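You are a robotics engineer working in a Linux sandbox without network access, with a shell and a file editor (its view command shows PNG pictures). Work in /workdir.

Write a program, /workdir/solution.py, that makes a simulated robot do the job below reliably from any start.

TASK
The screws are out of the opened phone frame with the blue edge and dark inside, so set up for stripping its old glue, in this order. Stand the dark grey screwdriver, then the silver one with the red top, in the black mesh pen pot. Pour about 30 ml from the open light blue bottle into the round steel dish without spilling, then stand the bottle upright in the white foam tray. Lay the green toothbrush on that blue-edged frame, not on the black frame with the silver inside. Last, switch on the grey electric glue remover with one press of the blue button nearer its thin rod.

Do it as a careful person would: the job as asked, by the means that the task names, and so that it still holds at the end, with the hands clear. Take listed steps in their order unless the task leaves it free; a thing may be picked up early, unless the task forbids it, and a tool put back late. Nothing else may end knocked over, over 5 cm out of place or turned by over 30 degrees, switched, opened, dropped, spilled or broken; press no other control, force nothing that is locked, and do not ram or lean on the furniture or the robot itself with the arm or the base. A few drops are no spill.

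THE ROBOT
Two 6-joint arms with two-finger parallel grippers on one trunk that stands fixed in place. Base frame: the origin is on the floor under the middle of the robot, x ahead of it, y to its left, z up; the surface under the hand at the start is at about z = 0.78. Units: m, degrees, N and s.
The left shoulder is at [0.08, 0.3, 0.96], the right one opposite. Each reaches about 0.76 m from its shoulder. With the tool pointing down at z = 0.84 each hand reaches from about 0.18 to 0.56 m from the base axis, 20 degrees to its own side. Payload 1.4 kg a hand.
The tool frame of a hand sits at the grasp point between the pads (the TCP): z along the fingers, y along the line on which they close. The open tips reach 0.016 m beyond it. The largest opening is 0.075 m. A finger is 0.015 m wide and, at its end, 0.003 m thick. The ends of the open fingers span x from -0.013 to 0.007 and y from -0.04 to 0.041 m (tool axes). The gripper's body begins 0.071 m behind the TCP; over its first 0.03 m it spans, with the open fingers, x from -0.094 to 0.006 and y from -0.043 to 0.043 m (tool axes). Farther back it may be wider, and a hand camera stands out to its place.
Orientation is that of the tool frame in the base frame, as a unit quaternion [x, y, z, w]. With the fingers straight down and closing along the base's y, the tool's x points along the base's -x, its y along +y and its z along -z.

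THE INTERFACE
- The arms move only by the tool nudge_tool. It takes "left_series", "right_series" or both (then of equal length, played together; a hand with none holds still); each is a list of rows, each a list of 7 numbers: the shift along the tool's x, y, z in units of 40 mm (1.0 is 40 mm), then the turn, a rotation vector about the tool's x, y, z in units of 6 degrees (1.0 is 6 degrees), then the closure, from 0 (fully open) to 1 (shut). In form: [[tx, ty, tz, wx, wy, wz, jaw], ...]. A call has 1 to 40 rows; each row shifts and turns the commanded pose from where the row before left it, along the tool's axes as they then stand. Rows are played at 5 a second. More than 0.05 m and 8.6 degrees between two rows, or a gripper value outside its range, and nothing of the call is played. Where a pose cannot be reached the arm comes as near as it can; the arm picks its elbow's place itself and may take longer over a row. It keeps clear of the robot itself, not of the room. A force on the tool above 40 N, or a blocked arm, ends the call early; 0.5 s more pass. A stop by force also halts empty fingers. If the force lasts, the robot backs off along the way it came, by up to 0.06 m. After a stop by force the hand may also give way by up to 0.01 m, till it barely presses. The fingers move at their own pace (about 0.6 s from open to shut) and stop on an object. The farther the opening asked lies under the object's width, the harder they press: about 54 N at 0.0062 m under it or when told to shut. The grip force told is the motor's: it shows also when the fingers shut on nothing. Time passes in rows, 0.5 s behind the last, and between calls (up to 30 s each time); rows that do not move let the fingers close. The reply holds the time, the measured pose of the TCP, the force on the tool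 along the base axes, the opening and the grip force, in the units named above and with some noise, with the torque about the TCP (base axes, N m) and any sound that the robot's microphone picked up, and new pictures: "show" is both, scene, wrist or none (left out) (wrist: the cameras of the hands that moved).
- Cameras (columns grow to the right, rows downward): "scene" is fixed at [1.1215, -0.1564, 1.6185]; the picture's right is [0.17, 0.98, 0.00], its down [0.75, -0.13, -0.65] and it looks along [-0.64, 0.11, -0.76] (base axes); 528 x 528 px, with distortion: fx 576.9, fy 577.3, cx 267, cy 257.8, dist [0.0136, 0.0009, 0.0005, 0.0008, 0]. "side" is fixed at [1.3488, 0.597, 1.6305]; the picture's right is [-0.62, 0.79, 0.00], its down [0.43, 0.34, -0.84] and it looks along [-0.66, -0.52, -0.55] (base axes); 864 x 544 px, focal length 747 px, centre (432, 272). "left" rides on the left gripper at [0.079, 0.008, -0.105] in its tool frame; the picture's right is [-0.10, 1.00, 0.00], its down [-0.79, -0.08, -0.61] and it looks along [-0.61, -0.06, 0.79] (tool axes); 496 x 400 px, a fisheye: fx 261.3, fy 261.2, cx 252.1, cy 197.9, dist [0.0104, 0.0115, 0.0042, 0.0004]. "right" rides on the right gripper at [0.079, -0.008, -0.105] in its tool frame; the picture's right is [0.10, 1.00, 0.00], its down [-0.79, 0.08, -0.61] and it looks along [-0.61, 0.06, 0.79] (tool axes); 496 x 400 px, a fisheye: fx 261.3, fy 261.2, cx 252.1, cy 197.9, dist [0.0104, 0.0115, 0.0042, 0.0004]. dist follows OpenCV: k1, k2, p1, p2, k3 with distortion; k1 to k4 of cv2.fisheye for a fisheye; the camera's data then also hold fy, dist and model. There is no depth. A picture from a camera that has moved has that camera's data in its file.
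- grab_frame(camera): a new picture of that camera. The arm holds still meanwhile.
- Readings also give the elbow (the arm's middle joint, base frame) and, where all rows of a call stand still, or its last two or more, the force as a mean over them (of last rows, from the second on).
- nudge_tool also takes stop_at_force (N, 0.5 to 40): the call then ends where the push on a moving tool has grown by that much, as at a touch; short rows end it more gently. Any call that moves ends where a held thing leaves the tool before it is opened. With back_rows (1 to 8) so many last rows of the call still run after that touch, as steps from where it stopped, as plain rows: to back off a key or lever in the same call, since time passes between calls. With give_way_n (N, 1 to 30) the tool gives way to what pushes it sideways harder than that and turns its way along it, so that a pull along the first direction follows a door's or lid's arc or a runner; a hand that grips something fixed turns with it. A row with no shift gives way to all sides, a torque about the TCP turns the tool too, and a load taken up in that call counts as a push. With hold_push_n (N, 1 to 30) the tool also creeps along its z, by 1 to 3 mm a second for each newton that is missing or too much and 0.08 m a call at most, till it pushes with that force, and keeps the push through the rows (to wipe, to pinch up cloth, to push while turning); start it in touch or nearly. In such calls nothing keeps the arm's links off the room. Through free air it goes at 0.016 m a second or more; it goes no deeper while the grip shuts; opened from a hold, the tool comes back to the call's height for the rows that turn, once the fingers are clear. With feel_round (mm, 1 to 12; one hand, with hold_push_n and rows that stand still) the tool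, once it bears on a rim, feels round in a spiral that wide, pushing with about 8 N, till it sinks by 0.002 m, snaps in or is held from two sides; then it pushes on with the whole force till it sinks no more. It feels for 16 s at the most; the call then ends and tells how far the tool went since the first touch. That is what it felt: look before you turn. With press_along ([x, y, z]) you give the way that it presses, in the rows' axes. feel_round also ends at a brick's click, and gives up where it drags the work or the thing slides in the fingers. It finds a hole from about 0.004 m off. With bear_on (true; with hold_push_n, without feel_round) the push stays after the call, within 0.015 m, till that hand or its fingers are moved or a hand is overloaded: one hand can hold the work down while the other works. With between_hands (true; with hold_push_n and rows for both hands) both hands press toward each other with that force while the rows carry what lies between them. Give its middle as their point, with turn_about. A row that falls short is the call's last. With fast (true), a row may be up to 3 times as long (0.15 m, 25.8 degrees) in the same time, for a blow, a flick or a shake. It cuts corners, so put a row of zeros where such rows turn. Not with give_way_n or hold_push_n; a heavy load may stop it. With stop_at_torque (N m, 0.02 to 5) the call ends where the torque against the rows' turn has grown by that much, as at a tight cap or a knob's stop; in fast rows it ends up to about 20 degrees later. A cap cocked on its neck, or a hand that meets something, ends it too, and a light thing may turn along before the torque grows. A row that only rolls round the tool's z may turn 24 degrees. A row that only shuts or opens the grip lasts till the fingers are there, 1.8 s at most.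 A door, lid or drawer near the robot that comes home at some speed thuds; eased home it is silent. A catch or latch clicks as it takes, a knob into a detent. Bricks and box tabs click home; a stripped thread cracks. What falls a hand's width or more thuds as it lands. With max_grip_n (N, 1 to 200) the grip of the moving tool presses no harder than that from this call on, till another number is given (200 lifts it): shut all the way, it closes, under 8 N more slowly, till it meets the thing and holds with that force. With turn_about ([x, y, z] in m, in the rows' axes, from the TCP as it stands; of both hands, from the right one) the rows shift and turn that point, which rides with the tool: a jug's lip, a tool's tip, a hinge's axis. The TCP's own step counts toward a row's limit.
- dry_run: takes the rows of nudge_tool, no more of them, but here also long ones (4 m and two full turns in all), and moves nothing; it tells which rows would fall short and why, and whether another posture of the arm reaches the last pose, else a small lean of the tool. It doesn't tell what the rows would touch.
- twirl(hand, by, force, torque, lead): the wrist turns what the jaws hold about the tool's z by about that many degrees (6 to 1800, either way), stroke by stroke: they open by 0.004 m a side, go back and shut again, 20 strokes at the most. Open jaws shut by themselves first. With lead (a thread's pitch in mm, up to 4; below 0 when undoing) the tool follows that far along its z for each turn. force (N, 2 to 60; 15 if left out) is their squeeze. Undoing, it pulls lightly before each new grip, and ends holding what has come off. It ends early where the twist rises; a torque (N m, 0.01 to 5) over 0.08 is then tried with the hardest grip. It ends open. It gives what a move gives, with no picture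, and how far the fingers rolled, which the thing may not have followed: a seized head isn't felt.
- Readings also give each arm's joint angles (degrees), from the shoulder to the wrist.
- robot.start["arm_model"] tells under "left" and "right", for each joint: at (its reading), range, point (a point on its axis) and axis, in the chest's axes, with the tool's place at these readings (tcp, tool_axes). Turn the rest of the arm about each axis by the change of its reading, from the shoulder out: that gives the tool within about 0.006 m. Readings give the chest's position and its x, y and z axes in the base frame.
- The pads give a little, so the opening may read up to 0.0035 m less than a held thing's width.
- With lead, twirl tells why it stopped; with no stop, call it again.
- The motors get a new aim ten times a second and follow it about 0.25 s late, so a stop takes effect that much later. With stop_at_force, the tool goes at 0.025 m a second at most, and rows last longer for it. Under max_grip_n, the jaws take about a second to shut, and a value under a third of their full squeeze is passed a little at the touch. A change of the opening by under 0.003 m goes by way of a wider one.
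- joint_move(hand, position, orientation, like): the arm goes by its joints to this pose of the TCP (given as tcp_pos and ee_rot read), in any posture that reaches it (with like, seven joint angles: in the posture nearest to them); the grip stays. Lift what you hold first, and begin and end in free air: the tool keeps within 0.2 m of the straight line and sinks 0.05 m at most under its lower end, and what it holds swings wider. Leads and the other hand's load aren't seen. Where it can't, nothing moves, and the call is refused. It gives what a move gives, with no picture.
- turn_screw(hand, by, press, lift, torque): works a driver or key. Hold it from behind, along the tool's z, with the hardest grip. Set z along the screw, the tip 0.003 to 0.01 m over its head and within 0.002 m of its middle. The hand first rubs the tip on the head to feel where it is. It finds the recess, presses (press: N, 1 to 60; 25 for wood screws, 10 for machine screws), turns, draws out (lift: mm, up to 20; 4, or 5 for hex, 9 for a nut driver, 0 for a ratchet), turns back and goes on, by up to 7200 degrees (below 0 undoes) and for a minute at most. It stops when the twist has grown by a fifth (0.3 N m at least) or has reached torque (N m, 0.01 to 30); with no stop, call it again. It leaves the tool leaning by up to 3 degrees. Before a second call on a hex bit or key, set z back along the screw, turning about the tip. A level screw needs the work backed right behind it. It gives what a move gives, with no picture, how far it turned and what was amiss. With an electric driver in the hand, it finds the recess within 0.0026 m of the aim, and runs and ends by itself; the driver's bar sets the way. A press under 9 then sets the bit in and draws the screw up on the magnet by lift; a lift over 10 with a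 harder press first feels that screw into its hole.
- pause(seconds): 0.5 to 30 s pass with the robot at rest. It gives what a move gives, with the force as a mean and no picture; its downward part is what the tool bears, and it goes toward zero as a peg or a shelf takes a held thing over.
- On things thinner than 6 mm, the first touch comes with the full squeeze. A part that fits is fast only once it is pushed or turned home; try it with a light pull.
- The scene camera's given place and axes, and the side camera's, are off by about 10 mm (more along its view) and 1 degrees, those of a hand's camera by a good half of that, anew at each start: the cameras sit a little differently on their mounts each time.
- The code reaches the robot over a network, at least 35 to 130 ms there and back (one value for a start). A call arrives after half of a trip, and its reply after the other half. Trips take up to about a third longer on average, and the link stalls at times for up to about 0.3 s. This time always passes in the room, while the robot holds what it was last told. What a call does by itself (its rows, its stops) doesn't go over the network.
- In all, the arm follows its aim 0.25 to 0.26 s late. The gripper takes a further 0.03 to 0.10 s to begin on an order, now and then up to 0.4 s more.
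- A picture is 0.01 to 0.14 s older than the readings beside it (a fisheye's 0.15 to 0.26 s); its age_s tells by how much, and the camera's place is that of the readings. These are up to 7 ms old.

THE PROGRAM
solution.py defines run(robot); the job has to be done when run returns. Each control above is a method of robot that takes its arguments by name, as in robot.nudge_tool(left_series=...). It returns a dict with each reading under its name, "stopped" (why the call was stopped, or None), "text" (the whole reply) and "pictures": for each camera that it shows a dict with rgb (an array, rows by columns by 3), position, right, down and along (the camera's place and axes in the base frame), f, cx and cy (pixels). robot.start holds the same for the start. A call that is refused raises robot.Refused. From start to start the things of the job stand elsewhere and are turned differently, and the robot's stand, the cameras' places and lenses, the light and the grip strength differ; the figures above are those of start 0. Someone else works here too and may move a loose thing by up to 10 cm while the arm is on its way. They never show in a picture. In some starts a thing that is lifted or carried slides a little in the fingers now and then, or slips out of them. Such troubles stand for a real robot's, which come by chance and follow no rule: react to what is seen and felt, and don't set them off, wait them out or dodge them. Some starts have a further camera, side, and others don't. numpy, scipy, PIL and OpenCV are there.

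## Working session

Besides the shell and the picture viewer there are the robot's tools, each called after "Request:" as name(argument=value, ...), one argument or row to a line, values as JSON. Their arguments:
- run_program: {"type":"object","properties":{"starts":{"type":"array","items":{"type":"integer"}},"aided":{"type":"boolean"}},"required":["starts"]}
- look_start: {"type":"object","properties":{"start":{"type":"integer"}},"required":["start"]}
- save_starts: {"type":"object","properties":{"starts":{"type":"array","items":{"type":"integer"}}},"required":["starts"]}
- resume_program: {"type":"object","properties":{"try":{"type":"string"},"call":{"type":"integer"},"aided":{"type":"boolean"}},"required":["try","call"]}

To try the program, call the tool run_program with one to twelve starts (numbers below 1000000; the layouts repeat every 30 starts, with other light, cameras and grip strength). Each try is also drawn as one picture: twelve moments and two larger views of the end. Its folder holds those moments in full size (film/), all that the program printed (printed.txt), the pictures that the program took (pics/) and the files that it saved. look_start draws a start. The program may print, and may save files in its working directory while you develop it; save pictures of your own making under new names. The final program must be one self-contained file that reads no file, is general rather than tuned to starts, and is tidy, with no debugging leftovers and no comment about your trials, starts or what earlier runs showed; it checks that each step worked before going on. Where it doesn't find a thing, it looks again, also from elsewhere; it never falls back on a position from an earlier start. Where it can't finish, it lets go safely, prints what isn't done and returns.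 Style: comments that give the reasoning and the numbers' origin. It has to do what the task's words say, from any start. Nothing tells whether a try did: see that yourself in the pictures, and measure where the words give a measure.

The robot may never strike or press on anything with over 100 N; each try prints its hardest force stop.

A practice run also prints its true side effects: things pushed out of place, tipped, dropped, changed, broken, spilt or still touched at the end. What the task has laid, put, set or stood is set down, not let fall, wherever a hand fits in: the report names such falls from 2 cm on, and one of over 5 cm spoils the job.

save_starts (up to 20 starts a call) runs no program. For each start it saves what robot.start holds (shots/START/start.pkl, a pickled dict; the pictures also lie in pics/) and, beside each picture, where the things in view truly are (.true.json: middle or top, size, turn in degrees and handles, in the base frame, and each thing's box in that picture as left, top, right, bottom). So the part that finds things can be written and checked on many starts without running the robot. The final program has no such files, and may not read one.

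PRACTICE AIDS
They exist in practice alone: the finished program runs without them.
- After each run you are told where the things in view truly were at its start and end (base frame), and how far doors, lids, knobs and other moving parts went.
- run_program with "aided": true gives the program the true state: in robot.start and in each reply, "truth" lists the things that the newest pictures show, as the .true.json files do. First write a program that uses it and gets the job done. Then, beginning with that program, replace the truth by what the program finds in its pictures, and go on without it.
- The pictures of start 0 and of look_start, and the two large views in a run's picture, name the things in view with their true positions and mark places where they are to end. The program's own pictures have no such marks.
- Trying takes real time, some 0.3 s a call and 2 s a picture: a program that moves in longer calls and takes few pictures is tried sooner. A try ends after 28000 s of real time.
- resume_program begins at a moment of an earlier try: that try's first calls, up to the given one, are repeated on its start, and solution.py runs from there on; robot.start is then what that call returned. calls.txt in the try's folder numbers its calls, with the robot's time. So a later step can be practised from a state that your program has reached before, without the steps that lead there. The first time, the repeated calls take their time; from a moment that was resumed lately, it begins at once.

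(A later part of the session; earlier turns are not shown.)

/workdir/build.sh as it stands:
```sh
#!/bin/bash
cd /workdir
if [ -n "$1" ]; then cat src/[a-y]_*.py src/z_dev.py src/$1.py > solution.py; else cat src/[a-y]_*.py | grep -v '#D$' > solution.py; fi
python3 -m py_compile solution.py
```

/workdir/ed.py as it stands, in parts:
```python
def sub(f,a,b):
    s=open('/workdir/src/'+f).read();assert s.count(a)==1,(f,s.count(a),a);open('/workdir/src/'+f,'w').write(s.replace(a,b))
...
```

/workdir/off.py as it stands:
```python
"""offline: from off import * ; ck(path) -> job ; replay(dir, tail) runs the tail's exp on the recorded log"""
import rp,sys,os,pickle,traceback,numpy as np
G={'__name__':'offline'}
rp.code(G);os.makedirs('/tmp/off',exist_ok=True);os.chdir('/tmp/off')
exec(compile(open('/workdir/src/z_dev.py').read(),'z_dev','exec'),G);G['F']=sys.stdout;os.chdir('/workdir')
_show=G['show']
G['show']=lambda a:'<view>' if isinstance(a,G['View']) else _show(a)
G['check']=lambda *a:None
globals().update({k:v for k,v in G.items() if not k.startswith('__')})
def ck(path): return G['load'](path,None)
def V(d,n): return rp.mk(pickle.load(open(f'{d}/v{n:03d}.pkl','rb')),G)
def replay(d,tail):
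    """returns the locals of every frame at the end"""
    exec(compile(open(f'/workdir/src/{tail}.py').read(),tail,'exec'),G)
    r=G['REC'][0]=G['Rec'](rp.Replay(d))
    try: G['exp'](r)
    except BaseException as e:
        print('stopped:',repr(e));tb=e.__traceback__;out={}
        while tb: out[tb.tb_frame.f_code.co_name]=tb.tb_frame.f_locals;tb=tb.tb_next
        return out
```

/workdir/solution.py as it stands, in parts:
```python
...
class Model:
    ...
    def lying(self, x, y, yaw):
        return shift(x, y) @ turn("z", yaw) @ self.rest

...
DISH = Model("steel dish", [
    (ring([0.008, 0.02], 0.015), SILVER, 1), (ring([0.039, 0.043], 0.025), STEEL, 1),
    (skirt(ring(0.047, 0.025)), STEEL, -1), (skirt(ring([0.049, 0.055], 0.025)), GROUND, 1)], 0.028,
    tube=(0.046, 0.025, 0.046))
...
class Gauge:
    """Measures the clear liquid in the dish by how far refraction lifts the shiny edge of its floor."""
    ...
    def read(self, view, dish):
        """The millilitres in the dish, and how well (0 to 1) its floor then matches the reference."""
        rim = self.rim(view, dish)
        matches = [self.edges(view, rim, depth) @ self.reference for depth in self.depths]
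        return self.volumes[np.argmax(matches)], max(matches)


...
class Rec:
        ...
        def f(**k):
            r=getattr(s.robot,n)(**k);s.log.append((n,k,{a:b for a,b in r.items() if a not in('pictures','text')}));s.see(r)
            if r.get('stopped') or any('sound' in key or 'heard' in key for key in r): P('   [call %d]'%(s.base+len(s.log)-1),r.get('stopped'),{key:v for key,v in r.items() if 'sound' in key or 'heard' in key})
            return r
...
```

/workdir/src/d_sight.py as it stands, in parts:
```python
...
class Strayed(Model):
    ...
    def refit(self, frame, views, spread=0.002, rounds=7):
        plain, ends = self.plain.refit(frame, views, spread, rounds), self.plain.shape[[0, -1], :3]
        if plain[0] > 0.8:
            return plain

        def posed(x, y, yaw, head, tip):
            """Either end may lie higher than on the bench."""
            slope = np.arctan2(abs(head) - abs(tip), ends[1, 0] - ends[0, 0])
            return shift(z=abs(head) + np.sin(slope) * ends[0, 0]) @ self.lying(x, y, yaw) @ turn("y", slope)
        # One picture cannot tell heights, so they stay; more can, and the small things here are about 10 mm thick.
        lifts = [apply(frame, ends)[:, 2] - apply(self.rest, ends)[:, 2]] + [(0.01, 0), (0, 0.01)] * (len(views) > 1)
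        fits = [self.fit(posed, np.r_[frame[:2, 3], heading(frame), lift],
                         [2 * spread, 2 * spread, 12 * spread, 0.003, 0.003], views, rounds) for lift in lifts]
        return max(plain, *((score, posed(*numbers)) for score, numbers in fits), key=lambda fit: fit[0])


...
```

```bash
cd /workdir; PYTHONPATH=. python3 - <<'EOF'
from ed import *
sub('d_sight.py','        if plain[0] > 0.8:\n','        if plain[0] > 0.75:   # which takes bare bench all round\n')
EOF
./build.sh; cp solution.py final_037.py; rm -rf src_037; cp -r src src_037; grep -n "note(\|check(self\|#D" solution.py; awk 'length>120{print FILENAME": "FNR": "length}' solution.py; wc -l solution.py; sed -n '/^class Strayed/,/^class TopView/p' solution.py; sed -n '/    def locate/,/    def check_neighbours/p' solution.py; sed -n '/    def measure/,/    def rests/p' solution.py
```

```text
2315 solution.py
class Strayed(Model):
    """A screwdriver that may have been dropped or pushed onto other things, so that no bare bench shows round it.

    If the plain model does not fit, the handle has to be new there instead: not in the top view from `before`.
    """

    def __init__(self, plain, before):
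        # With no ground round the tip, it is the end of the cap's colour that fixes it lengthwise.
        behind = spots(plain.shape[0, 0] - plain.shape[0, 3] - np.array([0, 0.003]), [-0.005, 0, 0.005], 0)
        patches = [patch for patch in plain.patches if patch[1] is not GROUND] + [(behind, plain.patches[0][1], -1)]
        super().__init__(plain.name, patches, rest=shift(z=-BENCH) @ plain.rest, turns=plain.turns)
        self.plain, self.before = plain, before
        self.handle = max((patch for patch in self.patches if patch[2] > 0), key=lambda patch: len(patch[0]))

    def age(self, frames):
        """From 0, where nothing had the handle's colour before, to 1."""
        return self.rate(self.handle, frames, [self.before])

    def score(self, frames, views):
        return super().score(frames, views) - 0.6 * (self.age(frames) - 0.5).clip(0)

    def sift(self, cells, views, top, budget):
        guesses = super().sift(cells, views, top, budget)
        return guesses[self.age(self.lying(*guesses.T[:3])) < 0.7] if len(guesses) else guesses

    def candidates(self, views, top):
        return self.plain.candidates(views, top) + super().candidates(views, top)

    def refit(self, frame, views, spread=0.002, rounds=7):
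        plain, ends = self.plain.refit(frame, views, spread, rounds), self.plain.shape[[0, -1], :3]
        if plain[0] > 0.75:   # which takes bare bench all round
            return plain

        def posed(x, y, yaw, head, tip):
            """Either end may lie higher than on the bench."""
            slope = np.arctan2(abs(head) - abs(tip), ends[1, 0] - ends[0, 0])
            return shift(z=abs(head) + np.sin(slope) * ends[0, 0]) @ self.lying(x, y, yaw) @ turn("y", slope)
        # One picture cannot tell heights, so they stay; more can, and the small things here are about 10 mm thick.
        lifts = [apply(frame, ends)[:, 2] - apply(self.rest, ends)[:, 2]] + [(0.01, 0), (0, 0.01)] * (len(views) > 1)
        fits = [self.fit(posed, np.r_[frame[:2, 3], heading(frame), lift],
                         [2 * spread, 2 * spread, 12 * spread, 0.003, 0.003], views, rounds) for lift in lifts]
        return max(plain, *((score, posed(*numbers)) for score, numbers in fits), key=lambda fit: fit[0])


class TopView(View):
    def locate(self, model):
        """Where a thing is now, and the close pictures that show it."""
        def inspections():
            for guess in self.guesses(model):
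                for _ in range(3):
                    score, frame, views = self.inspect(model, guess)
                    if apart(frame, guess) < 0.02:   # off to the side, half of it may be out of sight
                        yield score, frame, views
                    if score < self.SURE:   # it may have been moved, perhaps between the two pictures
                        score, frame = self.nearby(model, guess, views[-1:] + self.watch())
                    if score < 0.6:
                        break
                    guess = frame

        # Poor light or the dark floor behind the bench's edge can leave no more than a fair likeness. That
        # will do at the thing's last place, and within a shove of it if the whole bench has nothing better.
        best = 0, None
        for score, frame, views in inspections():
            moved = apart(frame, self.places[model]) if model in self.places else 0.1
            if score > (self.FAIR if moved < 0.012 else self.SURE):
                break
            best = max(best, (score * (moved < 0.12), frame), key=lambda fit: fit[0])
        else:
            score, frame, views = self.inspect(model, best[1]) if best[0] > self.FAIR else (0, None, None)
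            if score and apart(frame, best[1]) > 0.02:
                score = 0
        self.room.tubes.pop("guess", None)
        if score < self.FAIR:
            raise Lost(f"the {model.name} is not to be found")
        self.remember(model, frame)
        return frame, views

    def still_there(self, model, views, within=0.009):
        score, frame = self.look(model).refit(self.places[model], views, 0.003)
        return score > 0.57 and drift(frame, self.places[model]) < within

    def check_neighbours(self, arm, *others):
    def measure(self, arm):
        """The millilitres in the dish, seen past the bottle from always the same place."""
        for _ in range(3):
            dish = self.places[DISH]
            lookout = self.gauge and pose(position=dish[:3, 3]) @ self.gauge.lookout
            if not (self.gauge and self.gauge.camera == arm.side and arm.lean(lookout) < SAFE_TILT + 7
                    and arm.slack(q := arm.chain.backward(lookout)) > 0.03 and arm.gap(q) > 0.012):
                # Refraction shifts the floor's picture the more, the lower the camera looks in.
                self.gauge, lookout = None, self.viewpoint([arm], dish[:3, 3] + 0.01 * UP, 0.92, 0.08, far=0.17)[1]
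            arm.travel(lookout)
            arm.settle(lookout, 0.002)
            view = arm.look()
            self.check_hold(arm, view)
            if self.still_there(DISH, [view], 0.02):   # a single picture can be that far off along its line of sight
                self.gauge = self.gauge or Gauge(view, dish, self.poured)
                amount, match = self.gauge.read(view, dish)
                if match > 0.85:   # at the right depth the floor matches by about 0.95 or more
                    return amount
            self.locate(DISH)
        raise Setback("the inside of the dish cannot be seen")

    def tip(self, arm, frames, numbers, aim, hold):
        """Tilt the bottle to `aim` degrees till the flow ends, and back; returns the tilt reached and the hold.

        Each degree counts here, so its pose in the hand, `hold`, is measured anew before and after the flow.
        """
        def sweep(start, end, pace):
            tilts = np.linspace(start, end, 2 + int(abs(end - start) / 4))[1:]
            arm.drive(arm.chain.backward(frames(*numbers, tilts) @ inverse(arm.hold)), pace)

        # The soft joints are up to 2 degrees off their command and a slide adds up to 6, so the rest is crept up on.
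        command = aim - 8
        try:
            sweep(ENTRY_TILT, 70, GENTLE)
            sweep(70, command, CREEP)
            seen = bottle_slide(arm.look(), hold) @ hold
            if abs(tilt_of(arm.tool @ seen) - tilt_of(arm.tool @ hold)) > 1.2:   # four times the fits' scatter
                hold = seen
            while (short := aim - tilt_of(arm.tool @ hold)) > 0.25 and command < aim + 10:
                step = np.clip(0.75 * short, 0.3, 3)
                sweep(command, command + step, CREEP)
                command += step
            arm.send([arm.aim] * 25)   # the flow dies away within 5 s
            hold = bottle_slide(arm.look(), hold) @ hold
            return tilt_of(arm.tool @ hold), hold
        finally:
            sweep(tilt_of(arm.tool @ arm.hold), ENTRY_TILT, GENTLE)

    def pour(self):
        """Tilt the bottle a little farther each time, and measure what is in the dish in between."""
        ways = [over_dish(self.locate(DISH)[0]), into_tray(self.locate(TRAY)[0])]
        arm = self.fetch(BOTTLE, ways)
        numbers, steepest, hold, amounts = None, None, arm.hold, []
        for turns in range(20):
            self.poured = self.measure(arm)
            amounts.append(self.poured)
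            missing = self.WANTED - self.poured
            if missing < (2.5 if turns < 9 else 5):
                print(f"The dish holds about {self.poured:.0f} ml.")
                return
            if inverse(arm.hold)[2, 3] > 0.088:   # the shoulder begins 90 mm above the foot
                raise Setback("the bottle has slid down in the fingers, and has to be taken anew")
            frames, numbers = self.approach(arm, over_dish, DISH, numbers)
            # No step gives more than is missing, but after one that gave nothing, 3 ml more are risked.
            # The first 8 ml hardly show, hence the limit.
            dry = turns and amounts[-1] < amounts[-2] + 1.5
            step = min((missing + 3 * dry) / self.FLOW, 3.5)
            aim = steepest + step if turns else self.FIRST_TILT
            # A bottle that holds enough has begun to run by 100 degrees, and is empty at 112.
            if aim > (112 if self.poured > 5 else 100):
                break
            steepest, hold = self.tip(arm, frames, numbers, aim, hold)
            # A reckoning, which stands only if the dish has to be gauged from a new place.
            if turns and self.poured > 5:
                self.poured += self.FLOW * step
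        raise Setback(f"the bottle gives no more than {self.poured:.0f} ml")

    def rests(self, model, target, look, reach):
```

```bash
cd /workdir; cat > t_g5.py <<'EOF'
from off import *
import re
G['note']=lambda *a:None
for s in (144,112,109,146,139,142,114):
    d=f'runs/035_start{s}';g=None;out=[]
    for l in open(d+'/out.txt'):
        m=re.search(r' gauge 0 (\S+) (\S+) \((\S+) (\S+) .*<v(\d+)',l)
        if m:
            v=V(d,int(m[5]));dish=DISH.lying(float(m[3])/1e3,float(m[4])/1e3,0)
            if g is None or m[2]=='1.0000': g=Gauge(v,dish,float(m[1]))
            a,mt=g.read(v,dish);out.append('%.1f/%.1f(%.2f)'%(float(m[1]),a,mt))
    print(s,*out)
EOF
timeout 120 python3 t_g5.py; ./build.sh; cmp solution.py final_037.py
```

```text
144 0.0/0.0(1.00) 1.4/1.4(1.00) 0.3/0.3(1.00) 1.1/1.1(1.00) 1.1/1.1(1.00) 1.8/1.4(1.00) 14.3/13.9(0.99) 22.5/22.9(0.98) 23.4/23.4(0.98) 23.4/22.9(0.98) 22.9/22.9(0.98) 23.4/22.9(0.98) 24.8/24.8(0.98) 29.0/29.0(0.98)
112 0.0/0.0(1.00) 0.0/0.3(1.00) 11.2/11.2(0.99) 25.3/25.3(0.99) 30.4/30.4(0.99)
109 0.0/0.0(1.00) 0.7/0.7(1.00) 17.0/17.0(0.95) 24.8/24.3(0.98) 33.8/33.8(0.97)
146 0.0/0.0(1.00) 0.7/0.7(1.00) 17.0/17.5(0.99) 26.7/27.1(0.98) 30.4/30.9(0.98)
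139 0.0/0.0(1.00) 3.3/3.3(1.00) 9.5/9.5(0.99) 22.9/22.5(0.95) 31.9/31.9(0.96)
142 0.0/0.0(1.00) 2.9/3.3(1.00) 4.1/4.1(1.00) 9.5/9.5(0.99) 25.7/25.7(0.99) 25.3/24.8(0.99) 30.9/30.9(0.98)
114 0.0/0.0(1.00) 4.5/4.1(1.00) 10.4/10.4(0.98) 21.6/21.6(0.98) 28.5/29.0(0.98)
```

Request:
run_program(
  starts=[150,151,152,153,154,155,156,157],
)

```text
start 150: the program ran to its end; ended at 590 s after 311 calls; force stops 0; side effects: none; picture: runs/037_start150/film.png
truly, at the start (base frame, m): grey precision screwdriver middle [0.395, 0.164, 0.787], turned 125.0 degrees; pen pot middle [0.47, 0.026, 0.829], turned 82.0 degrees; silver precision screwdriver middle [0.486, 0.262, 0.786], turned -148.0 degrees; alcohol bottle middle [0.619, -0.291, 0.841], turned -57.0 degrees; steel screw dish middle [0.64, -0.17, 0.792], turned -90.0 degrees; foam screen tray top [0.72, -0.32, 0.784], turned -90.0 degrees; cleaning toothbrush middle [0.528, 0.168, 0.786], turned -56.0 degrees; blue phone frame middle [0.448, -0.13, 0.786], turned -123.0 degrees; glue remover power button middle [0.454, -0.221, 0.807], slid to -0.0 (shut 0.0, open 0.002); glue remover speed button middle [0.413, -0.223, 0.807], slid to -0.0 (shut 0.0, open 0.002); electric glue remover middle [0.421, -0.223, 0.794], turned 3.0 degrees; black phone frame middle [0.433, -0.394, 0.784], turned -90.0 degrees; screen glue tube middle [0.517, 0.316, 0.79], turned -138.0 degrees; phone middle [0.445, 0.41, 0.784], turned -82.0 degrees; peeled screen film middle [0.511, -0.313, 0.78], its own corners [[0.436, -0.267, 0.78], [0.428, -0.333, 0.78], [0.588, -0.365, 0.78], [0.591, -0.293, 0.781]], 100% lying open; silver screwdriver swivel top middle [0.544, 0.297, 0.789], turned to -0.0 degrees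 (shut 0.0, open 360.0)
truly, at the end (base frame, m): grey precision screwdriver middle [0.473, 0.033, 0.829], turned 116.0 degrees; pen pot middle [0.472, 0.024, 0.829], turned 81.0 degrees; silver precision screwdriver middle [0.463, 0.017, 0.838], turned 122.0 degrees; alcohol bottle middle [0.717, -0.297, 0.845], turned -144.0 degrees; steel screw dish middle [0.64, -0.17, 0.792], turned -90.0 degrees; foam screen tray top [0.72, -0.32, 0.784], turned -90.0 degrees; cleaning toothbrush middle [0.448, -0.13, 0.795], turned -37.0 degrees; blue phone frame middle [0.448, -0.13, 0.786], turned -123.0 degrees; glue remover power button middle [0.454, -0.221, 0.807], slid to -0.0 (shut 0.0, open 0.002); contact cleaner spray button middle [0.446, -0.497, 1.021], slid to -0.0 (shut 0.0, open 0.002); contact cleaner can middle [0.446, -0.497, 0.896], turned 154.0 degrees; glue remover speed button middle [0.413, -0.223, 0.807], slid to -0.0 (shut 0.0, open 0.002); electric glue remover middle [0.421, -0.222, 0.794], turned 3.0 degrees; black phone frame middle [0.433, -0.394, 0.784], turned -90.0 degrees; phone middle [0.445, 0.41, 0.784], turned -82.0 degrees; screen glue tube middle [0.516, 0.317, 0.79], turned -139.0 degrees
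truly, parts that move: glue remover power button slides from 0 (shut) to 2 (open) mm: -0 at the start, -0 to 1.5 on the way, -0 at the end; glue remover speed button slides from 0 (shut) to 2 (open) mm: -0 at the start, -0 to -0 on the way, -0 at the end; silver screwdriver swivel top turns from 0 (shut) to 360 (open) degrees: -0 at the start, -2.8 to -0 on the way, -2.8 at the end; glue remover rod turns from 0 (shut) to 360 (open) degrees: 0 at the start, 0 to 27323 on the way, 27323 at the end; contact cleaner spray button slides from 0 (shut) to 2 (open) mm: -0 at the start, -0 to -0 on the way, -0 at the end; grey screwdriver swivel top turns from 0 (shut) to 360 (open) degrees: -0 at the start, -0 to 2.7 on the way, 2.7 at the end; screen heater switch turns from -9 (shut) to 9 (open) degrees: -9 at the start, -9 to -9 on the way, -9 at the end; screen heater dial turns from 0 (shut) to 180 (open) degrees: 0 at the start, 0 to 0 on the way, 0 at the end
The dish holds about 29 ml.
Done: get to know the bench
Done: find the things
Done: stand the dark grey screwdriver in the pen pot
Done: stand the silver screwdriver in the pen pot
Done: pour 30 ml into the steel dish
Done: stand the bottle in the foam tray
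Done: lay the toothbrush on the blue-edged frame
Done: switch on the glue remover

start 151: the program ran to its end; ended at 606 s after 297 calls; force stops 0; side effects: none; picture: runs/037_start151/film.png
truly, at the start (base frame, m): grey precision screwdriver middle [0.395, 0.214, 0.787], turned 125.0 degrees; pen pot middle [0.48, 0.07, 0.829], turned -90.0 degrees; silver precision screwdriver middle [0.486, 0.312, 0.786], turned -148.0 degrees; alcohol bottle middle [0.626, -0.231, 0.841], turned -179.0 degrees; steel screw dish middle [0.611, -0.138, 0.792], turned 6.0 degrees; foam screen tray top [0.72, -0.27, 0.784], turned -90.0 degrees; cleaning toothbrush middle [0.528, 0.218, 0.786], turned -56.0 degrees; blue phone frame middle [0.448, -0.08, 0.786], turned -123.0 degrees; glue remover power button middle [0.454, -0.171, 0.807], slid to -0.0 (shut 0.0, open 0.002); black phone frame middle [0.433, -0.344, 0.784], turned -90.0 degrees; glue remover speed button middle [0.413, -0.173, 0.807], slid to -0.0 (shut 0.0, open 0.002); contact cleaner can middle [0.446, -0.447, 0.896], turned 154.0 degrees; electric glue remover middle [0.421, -0.173, 0.794], turned 3.0 degrees; peeled screen film middle [0.511, -0.263, 0.78], its own corners [[0.436, -0.217, 0.78], [0.428, -0.283, 0.78], [0.588, -0.315, 0.78], [0.591, -0.243, 0.781]], 100% lying open; screen glue tube middle [0.517, 0.366, 0.79], turned -138.0 degrees; grey screwdriver swivel top middle [0.429, 0.165, 0.789], turned to -0.0 degrees (shut 0.0, open 360.0)
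truly, at the end (base frame, m): grey precision screwdriver middle [0.472, 0.065, 0.829], turned 162.0 degrees; pen pot middle [0.481, 0.07, 0.829], turned -90.0 degrees; silver precision screwdriver middle [0.483, 0.075, 0.837], turned 161.0 degrees; alcohol bottle middle [0.716, -0.245, 0.845], turned 129.0 degrees; steel screw dish middle [0.611, -0.138, 0.792], turned 6.0 degrees; foam screen tray top [0.72, -0.27, 0.784], turned -90.0 degrees; cleaning toothbrush middle [0.448, -0.08, 0.795], turned -28.0 degrees; blue phone frame middle [0.448, -0.08, 0.786], turned -123.0 degrees; glue remover power button middle [0.454, -0.171, 0.807], slid to -0.0 (shut 0.0, open 0.002); contact cleaner spray button middle [0.446, -0.447, 1.021], slid to -0.0 (shut 0.0, open 0.002); contact cleaner can middle [0.446, -0.447, 0.896], turned 154.0 degrees; glue remover speed button middle [0.413, -0.173, 0.807], slid to -0.0 (shut 0.0, open 0.002); black phone frame middle [0.433, -0.344, 0.784], turned -90.0 degrees; electric glue remover middle [0.421, -0.172, 0.794], turned 3.0 degrees; phone middle [0.445, 0.46, 0.784], turned -82.0 degrees; silver screwdriver swivel top middle [0.521, 0.063, 0.893], turned to -6.3 degrees (shut 0.0, open 360.0)
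truly, parts that move: glue remover power button slides from 0 (shut) to 2 (open) mm: -0 at the start, -0 to 1.4 on the way, -0 at the end; glue remover speed button slides from 0 (shut) to 2 (open) mm: -0 at the start, -0 to -0 on the way, -0 at the end; grey screwdriver swivel top turns from 0 (shut) to 360 (open) degrees: -0 at the start, -0.9 to 0.4 on the way, -0.9 at the end; glue remover rod turns from 0 (shut) to 360 (open) degrees: 0 at the start, 0 to 25109.2 on the way, 25109.2 at the end; contact cleaner spray button slides from 0 (shut) to 2 (open) mm: -0 at the start, -0 to -0 on the way, -0 at the end; screen heater dial turns from 0 (shut) to 180 (open) degrees: 0 at the start, 0 to 0 on the way, 0 at the end; silver screwdriver swivel top turns from 0 (shut) to 360 (open) degrees: -0 at the start, -7.3 to -0 on the way, -6.3 at the end; tweezers spring leg turns from 0 (shut) to 3 (open) degrees: -0 at the start, -0 to -0 on the way, -0 at the end
The dish holds about 29 ml.
Done: get to know the bench
Done: find the things
Done: stand the dark grey screwdriver in the pen pot
Done: stand the silver screwdriver in the pen pot
Done: pour 30 ml into the steel dish
Done: stand the bottle in the foam tray
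Done: lay the toothbrush on the blue-edged frame
Done: switch on the glue remover

start 152: the program ran to its end; ended at 578 s after 327 calls; force stops 0; side effects: none; picture: runs/037_start152/film.png
truly, at the start (base frame, m): grey precision screwdriver middle [0.395, 0.214, 0.787], turned 125.0 degrees; pen pot middle [0.47, 0.071, 0.829], turned -109.0 degrees; silver precision screwdriver middle [0.486, 0.312, 0.786], turned -148.0 degrees; alcohol bottle middle [0.64, -0.262, 0.841], turned -87.0 degrees; steel screw dish middle [0.64, -0.12, 0.792], turned -90.0 degrees; foam screen tray top [0.72, -0.27, 0.784], turned -90.0 degrees; cleaning toothbrush middle [0.528, 0.218, 0.786], turned -56.0 degrees; blue phone frame middle [0.448, -0.08, 0.786], turned -123.0 degrees; glue remover power button middle [0.454, -0.171, 0.807], slid to -0.0 (shut 0.0, open 0.002); black phone frame middle [0.433, -0.344, 0.784], turned -90.0 degrees; glue remover speed button middle [0.413, -0.173, 0.807], slid to -0.0 (shut 0.0, open 0.002); contact cleaner can middle [0.446, -0.447, 0.896], turned 154.0 degrees; electric glue remover middle [0.421, -0.173, 0.794], turned 3.0 degrees; peeled screen film middle [0.511, -0.263, 0.78], its own corners [[0.436, -0.217, 0.78], [0.428, -0.283, 0.78], [0.588, -0.315, 0.78], [0.591, -0.243, 0.781]], 100% lying open; screen glue tube middle [0.517, 0.366, 0.79], turned -138.0 degrees; grey screwdriver swivel top middle [0.429, 0.165, 0.789], turned to -0.0 degrees (shut 0.0, open 360.0)
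truly, at the end (base frame, m): grey precision screwdriver middle [0.476, 0.079, 0.829], turned 119.0 degrees; pen pot middle [0.474, 0.071, 0.829], turned -112.0 degrees; silver precision screwdriver middle [0.464, 0.062, 0.838], turned 129.0 degrees; alcohol bottle middle [0.72, -0.244, 0.845], turned -88.0 degrees; steel screw dish middle [0.64, -0.12, 0.792], turned -90.0 degrees; foam screen tray top [0.72, -0.27, 0.784], turned -90.0 degrees; cleaning toothbrush middle [0.449, -0.089, 0.795], turned -29.0 degrees; blue phone frame middle [0.448, -0.08, 0.786], turned -123.0 degrees; glue remover power button middle [0.454, -0.171, 0.807], slid to -0.0 (shut 0.0, open 0.002); contact cleaner spray button middle [0.446, -0.447, 1.021], slid to -0.0 (shut 0.0, open 0.002); contact cleaner can middle [0.446, -0.447, 0.896], turned 154.0 degrees; glue remover speed button middle [0.413, -0.173, 0.807], slid to -0.0 (shut 0.0, open 0.002); electric glue remover middle [0.421, -0.172, 0.794], turned 3.0 degrees; black phone frame middle [0.433, -0.344, 0.784], turned -90.0 degrees; peeled screen film middle [0.511, -0.263, 0.78], its own corners [[0.436, -0.217, 0.78], [0.428, -0.283, 0.78], [0.588, -0.315, 0.78], [0.591, -0.243, 0.781]], 100% lying open; phone middle [0.445, 0.46, 0.784], turned -82.0 degrees
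truly, parts that move: glue remover power button slides from 0 (shut) to 2 (open) mm: -0 at the start, -0 to 0.9 on the way, -0 at the end; glue remover speed button slides from 0 (shut) to 2 (open) mm: -0 at the start, -0 to -0 on the way, -0 at the end; grey screwdriver swivel top turns from 0 (shut) to 360 (open) degrees: -0 at the start, -0 to 2.5 on the way, 2.5 at the end; glue remover rod turns from 0 (shut) to 360 (open) degrees: 0 at the start, 0 to 24587.9 on the way, 24587.9 at the end; contact cleaner spray button slides from 0 (shut) to 2 (open) mm: -0 at the start, -0 to -0 on the way, -0 at the end; screen heater dial turns from 0 (shut) to 180 (open) degrees: 0 at the start, 0 to 0 on the way, 0 at the end; screen heater switch turns from -9 (shut) to 9 (open) degrees: -9 at the start, -9 to -9 on the way, -9 at the end; silver screwdriver swivel top turns from 0 (shut) to 360 (open) degrees: -0 at the start, -1.1 to 0.6 on the way, 0.6 at the end
The dish holds about 31 ml.
Done: get to know the bench
Done: find the things
Done: stand the dark grey screwdriver in the pen pot
Done: stand the silver screwdriver in the pen pot
Done: pour 30 ml into the steel dish
Done: stand the bottle in the foam tray
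Done: lay the toothbrush on the blue-edged frame
Done: switch on the glue remover

start 153: the program ran to its end; ended at 700 s after 372 calls; force stops 0; side effects: none; picture: runs/037_start153/film.png
truly, at the start (base frame, m): grey precision screwdriver middle [0.395, 0.164, 0.787], turned 125.0 degrees; pen pot middle [0.391, 0.036, 0.829], turned -45.0 degrees; silver precision screwdriver middle [0.486, 0.262, 0.786], turned -148.0 degrees; alcohol bottle middle [0.614, -0.279, 0.841], turned 88.0 degrees; steel screw dish middle [0.64, -0.17, 0.792], turned -90.0 degrees; foam screen tray top [0.72, -0.32, 0.784], turned -90.0 degrees; cleaning toothbrush middle [0.528, 0.168, 0.786], turned -56.0 degrees; blue phone frame middle [0.448, -0.13, 0.786], turned -123.0 degrees; glue remover power button middle [0.454, -0.221, 0.807], slid to -0.0 (shut 0.0, open 0.002); glue remover speed button middle [0.413, -0.223, 0.807], slid to -0.0 (shut 0.0, open 0.002); electric glue remover middle [0.421, -0.223, 0.794], turned 3.0 degrees; black phone frame middle [0.433, -0.394, 0.784], turned -90.0 degrees; peeled screen film middle [0.511, -0.313, 0.78], its own corners [[0.436, -0.267, 0.78], [0.428, -0.333, 0.78], [0.588, -0.365, 0.78], [0.591, -0.293, 0.781]], 100% lying open; screen glue tube middle [0.517, 0.316, 0.79], turned -138.0 degrees; phone middle [0.445, 0.41, 0.784], turned -82.0 degrees; glue remover rod middle [0.524, -0.217, 0.794], turned to 0.0 degrees (shut 0.0, open 360.0)
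truly, at the end (base frame, m): grey precision screwdriver middle [0.39, 0.042, 0.829], turned 106.0 degrees; pen pot middle [0.391, 0.035, 0.829], turned -45.0 degrees; silver precision screwdriver middle [0.376, 0.025, 0.839], turned 115.0 degrees; alcohol bottle middle [0.718, -0.295, 0.845], turned 10.0 degrees; steel screw dish middle [0.64, -0.17, 0.792], turned -90.0 degrees; foam screen tray top [0.72, -0.32, 0.784], turned -90.0 degrees; cleaning toothbrush middle [0.445, -0.13, 0.795], turned -28.0 degrees; blue phone frame middle [0.448, -0.13, 0.786], turned -123.0 degrees; glue remover power button middle [0.454, -0.221, 0.807], slid to -0.0 (shut 0.0, open 0.002); contact cleaner spray button middle [0.446, -0.497, 1.021], slid to -0.0 (shut 0.0, open 0.002); glue remover speed button middle [0.413, -0.223, 0.807], slid to -0.0 (shut 0.0, open 0.002); contact cleaner can middle [0.446, -0.497, 0.896], turned 154.0 degrees; electric glue remover middle [0.421, -0.222, 0.794], turned 3.0 degrees; black phone frame middle [0.433, -0.394, 0.784], turned -90.0 degrees; silver screwdriver swivel top middle [0.391, -0.006, 0.898], turned to -5.0 degrees (shut 0.0, open 360.0); phone middle [0.445, 0.41, 0.784], turned -82.0 degrees
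truly, parts that move: glue remover power button slides from 0 (shut) to 2 (open) mm: -0 at the start, -0 to 1.3 on the way, -0 at the end; glue remover speed button slides from 0 (shut) to 2 (open) mm: -0 at the start, -0 to -0 on the way, -0 at the end; glue remover rod turns from 0 (shut) to 360 (open) degrees: 0 at the start, 0 to 26905.2 on the way, 26905.2 at the end; contact cleaner spray button slides from 0 (shut) to 2 (open) mm: -0 at the start, -0 to -0 on the way, -0 at the end; grey screwdriver swivel top turns from 0 (shut) to 360 (open) degrees: -0 at the start, -0.9 to 3.1 on the way, 3.1 at the end; screen heater dial turns from 0 (shut) to 180 (open) degrees: 0 at the start, 0 to 0 on the way, 0 at the end; silver screwdriver swivel top turns from 0 (shut) to 360 (open) degrees: -0 at the start, -5 to -0 on the way, -5 at the end; tweezers spring leg turns from 0 (shut) to 3 (open) degrees: -0 at the start, -0 to -0 on the way, -0 at the end
The dish holds about 29 ml.
Done: get to know the bench
Done: find the things
Done: stand the dark grey screwdriver in the pen pot
Done: stand the silver screwdriver in the pen pot
Done: pour 30 ml into the steel dish
Done: stand the bottle in the foam tray
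Done: lay the toothbrush on the blue-edged frame
Done: switch on the glue remover

start 154: the program ran to its end; ended at 592 s after 309 calls; force stops 0; side effects: none; picture: runs/037_start154/film.png
truly, at the start (base frame, m): grey precision screwdriver middle [0.395, 0.164, 0.787], turned 125.0 degrees; pen pot middle [0.493, 0.009, 0.829], turned 177.0 degrees; silver precision screwdriver middle [0.486, 0.262, 0.786], turned -148.0 degrees; alcohol bottle middle [0.624, -0.26, 0.841], turned -180.0 degrees; steel screw dish middle [0.64, -0.17, 0.792], turned -90.0 degrees; foam screen tray top [0.72, -0.32, 0.784], turned -90.0 degrees; cleaning toothbrush middle [0.528, 0.168, 0.786], turned -56.0 degrees; blue phone frame middle [0.448, -0.13, 0.786], turned -123.0 degrees; glue remover power button middle [0.454, -0.221, 0.807], slid to -0.0 (shut 0.0, open 0.002); glue remover speed button middle [0.413, -0.223, 0.807], slid to -0.0 (shut 0.0, open 0.002); electric glue remover middle [0.421, -0.223, 0.794], turned 3.0 degrees; black phone frame middle [0.433, -0.394, 0.784], turned -90.0 degrees; screen glue tube middle [0.517, 0.316, 0.79], turned -138.0 degrees; phone middle [0.445, 0.41, 0.784], turned -82.0 degrees; peeled screen film middle [0.511, -0.313, 0.78], its own corners [[0.436, -0.267, 0.78], [0.428, -0.333, 0.78], [0.588, -0.365, 0.78], [0.591, -0.293, 0.781]], 100% lying open; silver screwdriver swivel top middle [0.544, 0.297, 0.789], turned to -0.0 degrees (shut 0.0, open 360.0)
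truly, at the end (base frame, m): grey precision screwdriver middle [0.493, 0.016, 0.829], turned 115.0 degrees; pen pot middle [0.493, 0.009, 0.829], turned 177.0 degrees; silver precision screwdriver middle [0.486, 0.026, 0.839], turned -150.0 degrees; alcohol bottle middle [0.718, -0.345, 0.845], turned -143.0 degrees; steel screw dish middle [0.64, -0.17, 0.792], turned -90.0 degrees; foam screen tray top [0.72, -0.32, 0.784], turned -90.0 degrees; cleaning toothbrush middle [0.448, -0.132, 0.795], turned -34.0 degrees; blue phone frame middle [0.448, -0.13, 0.786], turned -123.0 degrees; glue remover power button middle [0.454, -0.221, 0.807], slid to -0.0 (shut 0.0, open 0.002); contact cleaner spray button middle [0.446, -0.497, 1.021], slid to -0.0 (shut 0.0, open 0.002); contact cleaner can middle [0.446, -0.497, 0.896], turned 154.0 degrees; glue remover speed button middle [0.413, -0.223, 0.807], slid to -0.0 (shut 0.0, open 0.002); electric glue remover middle [0.421, -0.222, 0.794], turned 3.0 degrees; black phone frame middle [0.433, -0.394, 0.784], turned -90.0 degrees; phone middle [0.445, 0.41, 0.784], turned -82.0 degrees; screen glue tube middle [0.514, 0.317, 0.79], turned -138.0 degrees
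truly, parts that move: glue remover power button slides from 0 (shut) to 2 (open) mm: -0 at the start, -0 to 1.5 on the way, -0 at the end; glue remover speed button slides from 0 (shut) to 2 (open) mm: -0 at the start, -0 to -0 on the way, -0 at the end; silver screwdriver swivel top turns from 0 (shut) to 360 (open) degrees: -0 at the start, -1.3 to -0 on the way, -0.9 at the end; glue remover rod turns from 0 (shut) to 360 (open) degrees: 0 at the start, 0 to 27023.1 on the way, 27023.1 at the end; contact cleaner spray button slides from 0 (shut) to 2 (open) mm: -0 at the start, -0 to -0 on the way, -0 at the end; grey screwdriver swivel top turns from 0 (shut) to 360 (open) degrees: -0 at the start, -0 to 21.7 on the way, 21.7 at the end; screen heater dial turns from 0 (shut) to 180 (open) degrees: 0 at the start, 0 to 0 on the way, 0 at the end; tweezers spring leg turns from 0 (shut) to 3 (open) degrees: -0 at the start, -0 to -0 on the way, -0 at the end
The dish holds about 32 ml.
Done: get to know the bench
Done: find the things
Done: stand the dark grey screwdriver in the pen pot
Done: stand the silver screwdriver in the pen pot
Done: pour 30 ml into the steel dish
Done: stand the bottle in the foam tray
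Done: lay the toothbrush on the blue-edged frame
Done: switch on the glue remover

start 155: the program ran to its end; ended at 692 s after 369 calls; force stops 0; side effects: none; picture: runs/037_start155/film.png
truly, at the start (base frame, m): grey precision screwdriver middle [0.395, 0.214, 0.787], turned 125.0 degrees; pen pot middle [0.401, 0.098, 0.829], turned 5.0 degrees; silver precision screwdriver middle [0.486, 0.312, 0.786], turned -148.0 degrees; alcohol bottle middle [0.637, -0.267, 0.841], turned 0.0 degrees; steel screw dish middle [0.61, -0.131, 0.792], turned 82.0 degrees; foam screen tray top [0.72, -0.27, 0.784], turned -90.0 degrees; cleaning toothbrush middle [0.528, 0.218, 0.786], turned -56.0 degrees; blue phone frame middle [0.448, -0.08, 0.786], turned -123.0 degrees; glue remover power button middle [0.454, -0.171, 0.807], slid to -0.0 (shut 0.0, open 0.002); black phone frame middle [0.433, -0.344, 0.784], turned -90.0 degrees; glue remover speed button middle [0.413, -0.173, 0.807], slid to -0.0 (shut 0.0, open 0.002); contact cleaner can middle [0.446, -0.447, 0.896], turned 154.0 degrees; electric glue remover middle [0.421, -0.173, 0.794], turned 3.0 degrees; peeled screen film middle [0.511, -0.263, 0.78], its own corners [[0.436, -0.217, 0.78], [0.428, -0.283, 0.78], [0.588, -0.315, 0.78], [0.591, -0.243, 0.781]], 100% lying open; screen glue tube middle [0.517, 0.366, 0.79], turned -138.0 degrees; grey screwdriver swivel top middle [0.429, 0.165, 0.789], turned to -0.0 degrees (shut 0.0, open 360.0)
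truly, at the end (base frame, m): grey precision screwdriver middle [0.415, 0.101, 0.834], turned -170.0 degrees; pen pot middle [0.402, 0.098, 0.829], turned 5.0 degrees; silver precision screwdriver middle [0.399, 0.101, 0.837], turned -116.0 degrees; alcohol bottle middle [0.722, -0.266, 0.845], turned -49.0 degrees; steel screw dish middle [0.61, -0.131, 0.792], turned 82.0 degrees; foam screen tray top [0.72, -0.27, 0.784], turned -90.0 degrees; cleaning toothbrush middle [0.449, -0.082, 0.795], turned -28.0 degrees; blue phone frame middle [0.448, -0.08, 0.786], turned -123.0 degrees; glue remover power button middle [0.454, -0.171, 0.807], slid to -0.0 (shut 0.0, open 0.002); contact cleaner spray button middle [0.446, -0.447, 1.021], slid to -0.0 (shut 0.0, open 0.002); silver screwdriver swivel top middle [0.416, 0.136, 0.893], turned to 1.7 degrees (shut 0.0, open 360.0); contact cleaner can middle [0.446, -0.447, 0.896], turned 154.0 degrees; grey screwdriver swivel top middle [0.437, 0.105, 0.889], turned to -9.0 degrees (shut 0.0, open 360.0); glue remover speed button middle [0.413, -0.173, 0.807], slid to -0.0 (shut 0.0, open 0.002); black phone frame middle [0.433, -0.344, 0.784], turned -90.0 degrees; electric glue remover middle [0.421, -0.172, 0.794], turned 3.0 degrees
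truly, parts that move: glue remover power button slides from 0 (shut) to 2 (open) mm: -0 at the start, -0 to 1.5 on the way, -0 at the end; glue remover speed button slides from 0 (shut) to 2 (open) mm: -0 at the start, -0 to -0 on the way, -0 at the end; grey screwdriver swivel top turns from 0 (shut) to 360 (open) degrees: -0 at the start, -9.8 to -0 on the way, -9 at the end; glue remover rod turns from 0 (shut) to 360 (open) degrees: 0 at the start, 0 to 30504.5 on the way, 30504.5 at the end; contact cleaner spray button slides from 0 (shut) to 2 (open) mm: -0 at the start, -0 to -0 on the way, -0 at the end; screen heater dial turns from 0 (shut) to 180 (open) degrees: 0 at the start, 0 to 0 on the way, 0 at the end; silver screwdriver swivel top turns from 0 (shut) to 360 (open) degrees: -0 at the start, -0 to 1.8 on the way, 1.7 at the end; tweezers spring leg turns from 0 (shut) to 3 (open) degrees: -0 at the start, -0 to -0 on the way, -0 at the end
The dish holds about 31 ml.
Done: get to know the bench
Done: find the things
Done: stand the dark grey screwdriver in the pen pot
Done: stand the silver screwdriver in the pen pot
Done: pour 30 ml into the steel dish
Done: stand the bottle in the foam tray
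Done: lay the toothbrush on the blue-edged frame
Done: switch on the glue remover

start 156: the program ran to its end; ended at 606 s after 303 calls; force stops 0; side effects: none; picture: runs/037_start156/film.png
truly, at the start (base frame, m): grey precision screwdriver middle [0.395, 0.164, 0.787], turned 125.0 degrees; pen pot middle [0.461, 0.011, 0.829], turned 180.0 degrees; silver precision screwdriver middle [0.486, 0.262, 0.786], turned -148.0 degrees; alcohol bottle middle [0.636, -0.313, 0.841], turned 82.0 degrees; steel screw dish middle [0.64, -0.17, 0.792], turned -90.0 degrees; foam screen tray top [0.72, -0.32, 0.784], turned -90.0 degrees; cleaning toothbrush middle [0.528, 0.168, 0.786], turned -56.0 degrees; blue phone frame middle [0.448, -0.13, 0.786], turned -123.0 degrees; glue remover power button middle [0.454, -0.221, 0.807], slid to -0.0 (shut 0.0, open 0.002); glue remover speed button middle [0.413, -0.223, 0.807], slid to -0.0 (shut 0.0, open 0.002); electric glue remover middle [0.421, -0.223, 0.794], turned 3.0 degrees; black phone frame middle [0.433, -0.394, 0.784], turned -90.0 degrees; screen glue tube middle [0.517, 0.316, 0.79], turned -138.0 degrees; phone middle [0.445, 0.41, 0.784], turned -82.0 degrees; peeled screen film middle [0.511, -0.313, 0.78], its own corners [[0.436, -0.267, 0.78], [0.428, -0.333, 0.78], [0.588, -0.365, 0.78], [0.591, -0.293, 0.781]], 100% lying open; silver screwdriver swivel top middle [0.544, 0.297, 0.789], turned to -0.0 degrees (shut 0.0, open 360.0)
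truly, at the end (base frame, m): grey precision screwdriver middle [0.463, 0.019, 0.83], turned 120.0 degrees; pen pot middle [0.461, 0.01, 0.829], turned -180.0 degrees; silver precision screwdriver middle [0.455, 0.004, 0.837], turned 124.0 degrees; alcohol bottle middle [0.712, -0.312, 0.845], turned 21.0 degrees; steel screw dish middle [0.64, -0.17, 0.792], turned -90.0 degrees; foam screen tray top [0.72, -0.32, 0.784], turned -90.0 degrees; cleaning toothbrush middle [0.448, -0.127, 0.795], turned -29.0 degrees; blue phone frame middle [0.448, -0.13, 0.786], turned -123.0 degrees; glue remover power button middle [0.454, -0.221, 0.807], slid to -0.0 (shut 0.0, open 0.002); contact cleaner spray button middle [0.446, -0.497, 1.021], slid to -0.0 (shut 0.0, open 0.002); contact cleaner can middle [0.446, -0.497, 0.896], turned 154.0 degrees; glue remover speed button middle [0.413, -0.223, 0.807], slid to -0.0 (shut 0.0, open 0.002); electric glue remover middle [0.421, -0.223, 0.794], turned 3.0 degrees; black phone frame middle [0.433, -0.394, 0.784], turned -90.0 degrees; phone middle [0.445, 0.41, 0.784], turned -82.0 degrees; screen glue tube middle [0.516, 0.317, 0.79], turned -138.0 degrees
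truly, parts that move: glue remover power button slides from 0 (shut) to 2 (open) mm: -0 at the start, -0 to 1.5 on the way, -0 at the end; glue remover speed button slides from 0 (shut) to 2 (open) mm: -0 at the start, -0 to -0 on the way, -0 at the end; silver screwdriver swivel top turns from 0 (shut) to 360 (open) degrees: -0 at the start, -8.8 to -0 on the way, -6.3 at the end; glue remover rod turns from 0 (shut) to 360 (open) degrees: 0 at the start, 0 to 25605.5 on the way, 25605.5 at the end; contact cleaner spray button slides from 0 (shut) to 2 (open) mm: -0 at the start, -0 to -0 on the way, -0 at the end; grey screwdriver swivel top turns from 0 (shut) to 360 (open) degrees: -0 at the start, -0.1 to 4 on the way, 4 at the end; screen heater dial turns from 0 (shut) to 180 (open) degrees: 0 at the start, 0 to 0 on the way, 0 at the end; screen heater switch turns from -9 (shut) to 9 (open) degrees: -9 at the start, -9 to -9 on the way, -9 at the end
The dish holds about 28 ml.
Done: get to know the bench
Done: find the things
Done: stand the dark grey screwdriver in the pen pot
Done: stand the silver screwdriver in the pen pot
Done: pour 30 ml into the steel dish
Done: stand the bottle in the foam tray
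Done: lay the toothbrush on the blue-edged frame
Done: switch on the glue remover

start 157: the program ran to its end; ended at 856 s after 457 calls; force stops 0; side effects: none; picture: runs/037_start157/film.png
truly, at the start (base frame, m): grey precision screwdriver middle [0.395, 0.164, 0.787], turned 125.0 degrees; pen pot middle [0.384, 0.047, 0.829], turned 98.0 degrees; silver precision screwdriver middle [0.486, 0.262, 0.786], turned -148.0 degrees; alcohol bottle middle [0.631, -0.287, 0.841], turned -166.0 degrees; steel screw dish middle [0.64, -0.17, 0.792], turned -90.0 degrees; foam screen tray top [0.72, -0.32, 0.784], turned -90.0 degrees; cleaning toothbrush middle [0.528, 0.168, 0.786], turned -56.0 degrees; blue phone frame middle [0.448, -0.13, 0.786], turned -123.0 degrees; glue remover power button middle [0.454, -0.221, 0.807], slid to -0.0 (shut 0.0, open 0.002); glue remover speed button middle [0.413, -0.223, 0.807], slid to -0.0 (shut 0.0, open 0.002); electric glue remover middle [0.421, -0.223, 0.794], turned 3.0 degrees; black phone frame middle [0.433, -0.394, 0.784], turned -90.0 degrees; screen glue tube middle [0.517, 0.316, 0.79], turned -138.0 degrees; peeled screen film middle [0.511, -0.313, 0.78], its own corners [[0.436, -0.267, 0.78], [0.428, -0.333, 0.78], [0.588, -0.365, 0.78], [0.591, -0.293, 0.781]], 100% lying open; phone middle [0.445, 0.41, 0.784], turned -82.0 degrees; glue remover rod middle [0.524, -0.217, 0.794], turned to 0.0 degrees (shut 0.0, open 360.0)
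truly, at the end (base frame, m): grey precision screwdriver middle [0.388, 0.034, 0.834], turned 100.0 degrees; pen pot middle [0.384, 0.047, 0.829], turned 98.0 degrees; silver precision screwdriver middle [0.6, 0.127, 0.797], turned 173.0 degrees; alcohol bottle middle [0.72, -0.294, 0.845], turned 142.0 degrees; steel screw dish middle [0.64, -0.17, 0.792], turned -90.0 degrees; foam screen tray top [0.72, -0.32, 0.784], turned -90.0 degrees; cleaning toothbrush middle [0.453, -0.136, 0.795], turned -33.0 degrees; blue phone frame middle [0.448, -0.13, 0.786], turned -123.0 degrees; glue remover power button middle [0.454, -0.221, 0.807], slid to -0.0 (shut 0.0, open 0.002); contact cleaner spray button middle [0.446, -0.497, 1.021], slid to -0.0 (shut 0.0, open 0.002); glue remover speed button middle [0.413, -0.223, 0.807], slid to -0.0 (shut 0.0, open 0.002); contact cleaner can middle [0.446, -0.497, 0.896], turned 154.0 degrees; electric glue remover middle [0.421, -0.222, 0.794], turned 3.0 degrees; black phone frame middle [0.433, -0.394, 0.784], turned -90.0 degrees; phone middle [0.445, 0.41, 0.784], turned -82.0 degrees; grey screwdriver swivel top middle [0.392, 0.012, 0.889], turned to -3.9 degrees (shut 0.0, open 360.0)
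truly, parts that move: glue remover power button slides from 0 (shut) to 2 (open) mm: -0 at the start, -0 to 1.2 on the way, -0 at the end; glue remover speed button slides from 0 (shut) to 2 (open) mm: -0 at the start, -0 to -0 on the way, -0 at the end; glue remover rod turns from 0 (shut) to 360 (open) degrees: 0 at the start, 0 to 26587.4 on the way, 26587.4 at the end; contact cleaner spray button slides from 0 (shut) to 2 (open) mm: -0 at the start, -0 to -0 on the way, -0 at the end; grey screwdriver swivel top turns from 0 (shut) to 360 (open) degrees: -0 at the start, -3.9 to -0 on the way, -3.9 at the end; screen heater dial turns from 0 (shut) to 180 (open) degrees: 0 at the start, 0 to 0 on the way, 0 at the end; screen heater switch turns from -9 (shut) to 9 (open) degrees: -9 at the start, -9 to -9 on the way, -9 at the end; silver screwdriver swivel top turns from 0 (shut) to 360 (open) degrees: -0 at the start, -6 to 8.3 on the way, 8.1 at the end
Could not stand the silver screwdriver in the pen pot: the left arm did not finish its move (stopped in row 16 (left hand): the held thing left the tool; the commanded pose is now the measured one).
Could not stand the silver screwdriver in the pen pot: something is in the way of the fingers at the silver screwdriver.
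Could not stand the silver screwdriver in the pen pot: the silver screwdriver is no longer where it was.
Could not stand the silver screwdriver in the pen pot: the silver screwdriver is no longer where it was.
Could not stand the silver screwdriver in the pen pot: the silver screwdriver is no longer where it was.
The dish holds about 32 ml.
Done: get to know the bench
Done: find the things
Done: stand the dark grey screwdriver in the pen pot
Not done: stand the silver screwdriver in the pen pot
Done: pour 30 ml into the steel dish
Done: stand the bottle in the foam tray
Done: lay the toothbrush on the blue-edged frame
Done: switch on the glue remover
```

```bash
cd /workdir; free -m; cat mem.txt | tail -5; ls runs/037_start157/pics | grep -v json | sed -n '30,100p' | tr '\n' ' '; grep -n joint_move runs/037_start157/calls.txt
```

```text
               total        used        free      shared  buff/cache   available
Mem:            3984         404        2852          13        1002        3580
Swap:              0           0           0
2163
2167
2165
2166
2167
079_left.png 080_scene.png 081_side.png 083_scene.png 084_side.png 085_left.png 086_scene.png 087_side.png 097_left.png 099_left.png 103_left.png 111_left.png 112_scene.png 113_side.png 116_left.png 117_scene.png 118_side.png 119_scene.png 120_side.png 123_right.png 126_right.png 130_left.png 131_scene.png 132_side.png 148_left.png 150_left.png 152_left.png 155_left.png 157_left.png 159_left.png 163_scene.png 164_side.png 165_left.png 172_left.png 173_scene.png 174_side.png 179_left.png 181_left.png 184_left.png 186_left.png 189_left.png 190_scene.png 191_side.png 193_left.png 195_left.png 198_scene.png 199_side.png 201_scene.png 202_side.png 203_left.png 215_left.png 217_left.png 221_right.png 224_left.png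 226_left.png 229_scene.png 230_side.png 232_scene.png 233_side.png 234_left.png 235_scene.png 236_side.png 241_left.png 243_left.png 246_right.png 250_left.png 252_left.png 254_scene.png 255_side.png 257_scene.png 258_side.png 154:154 311.3 s joint_move
```

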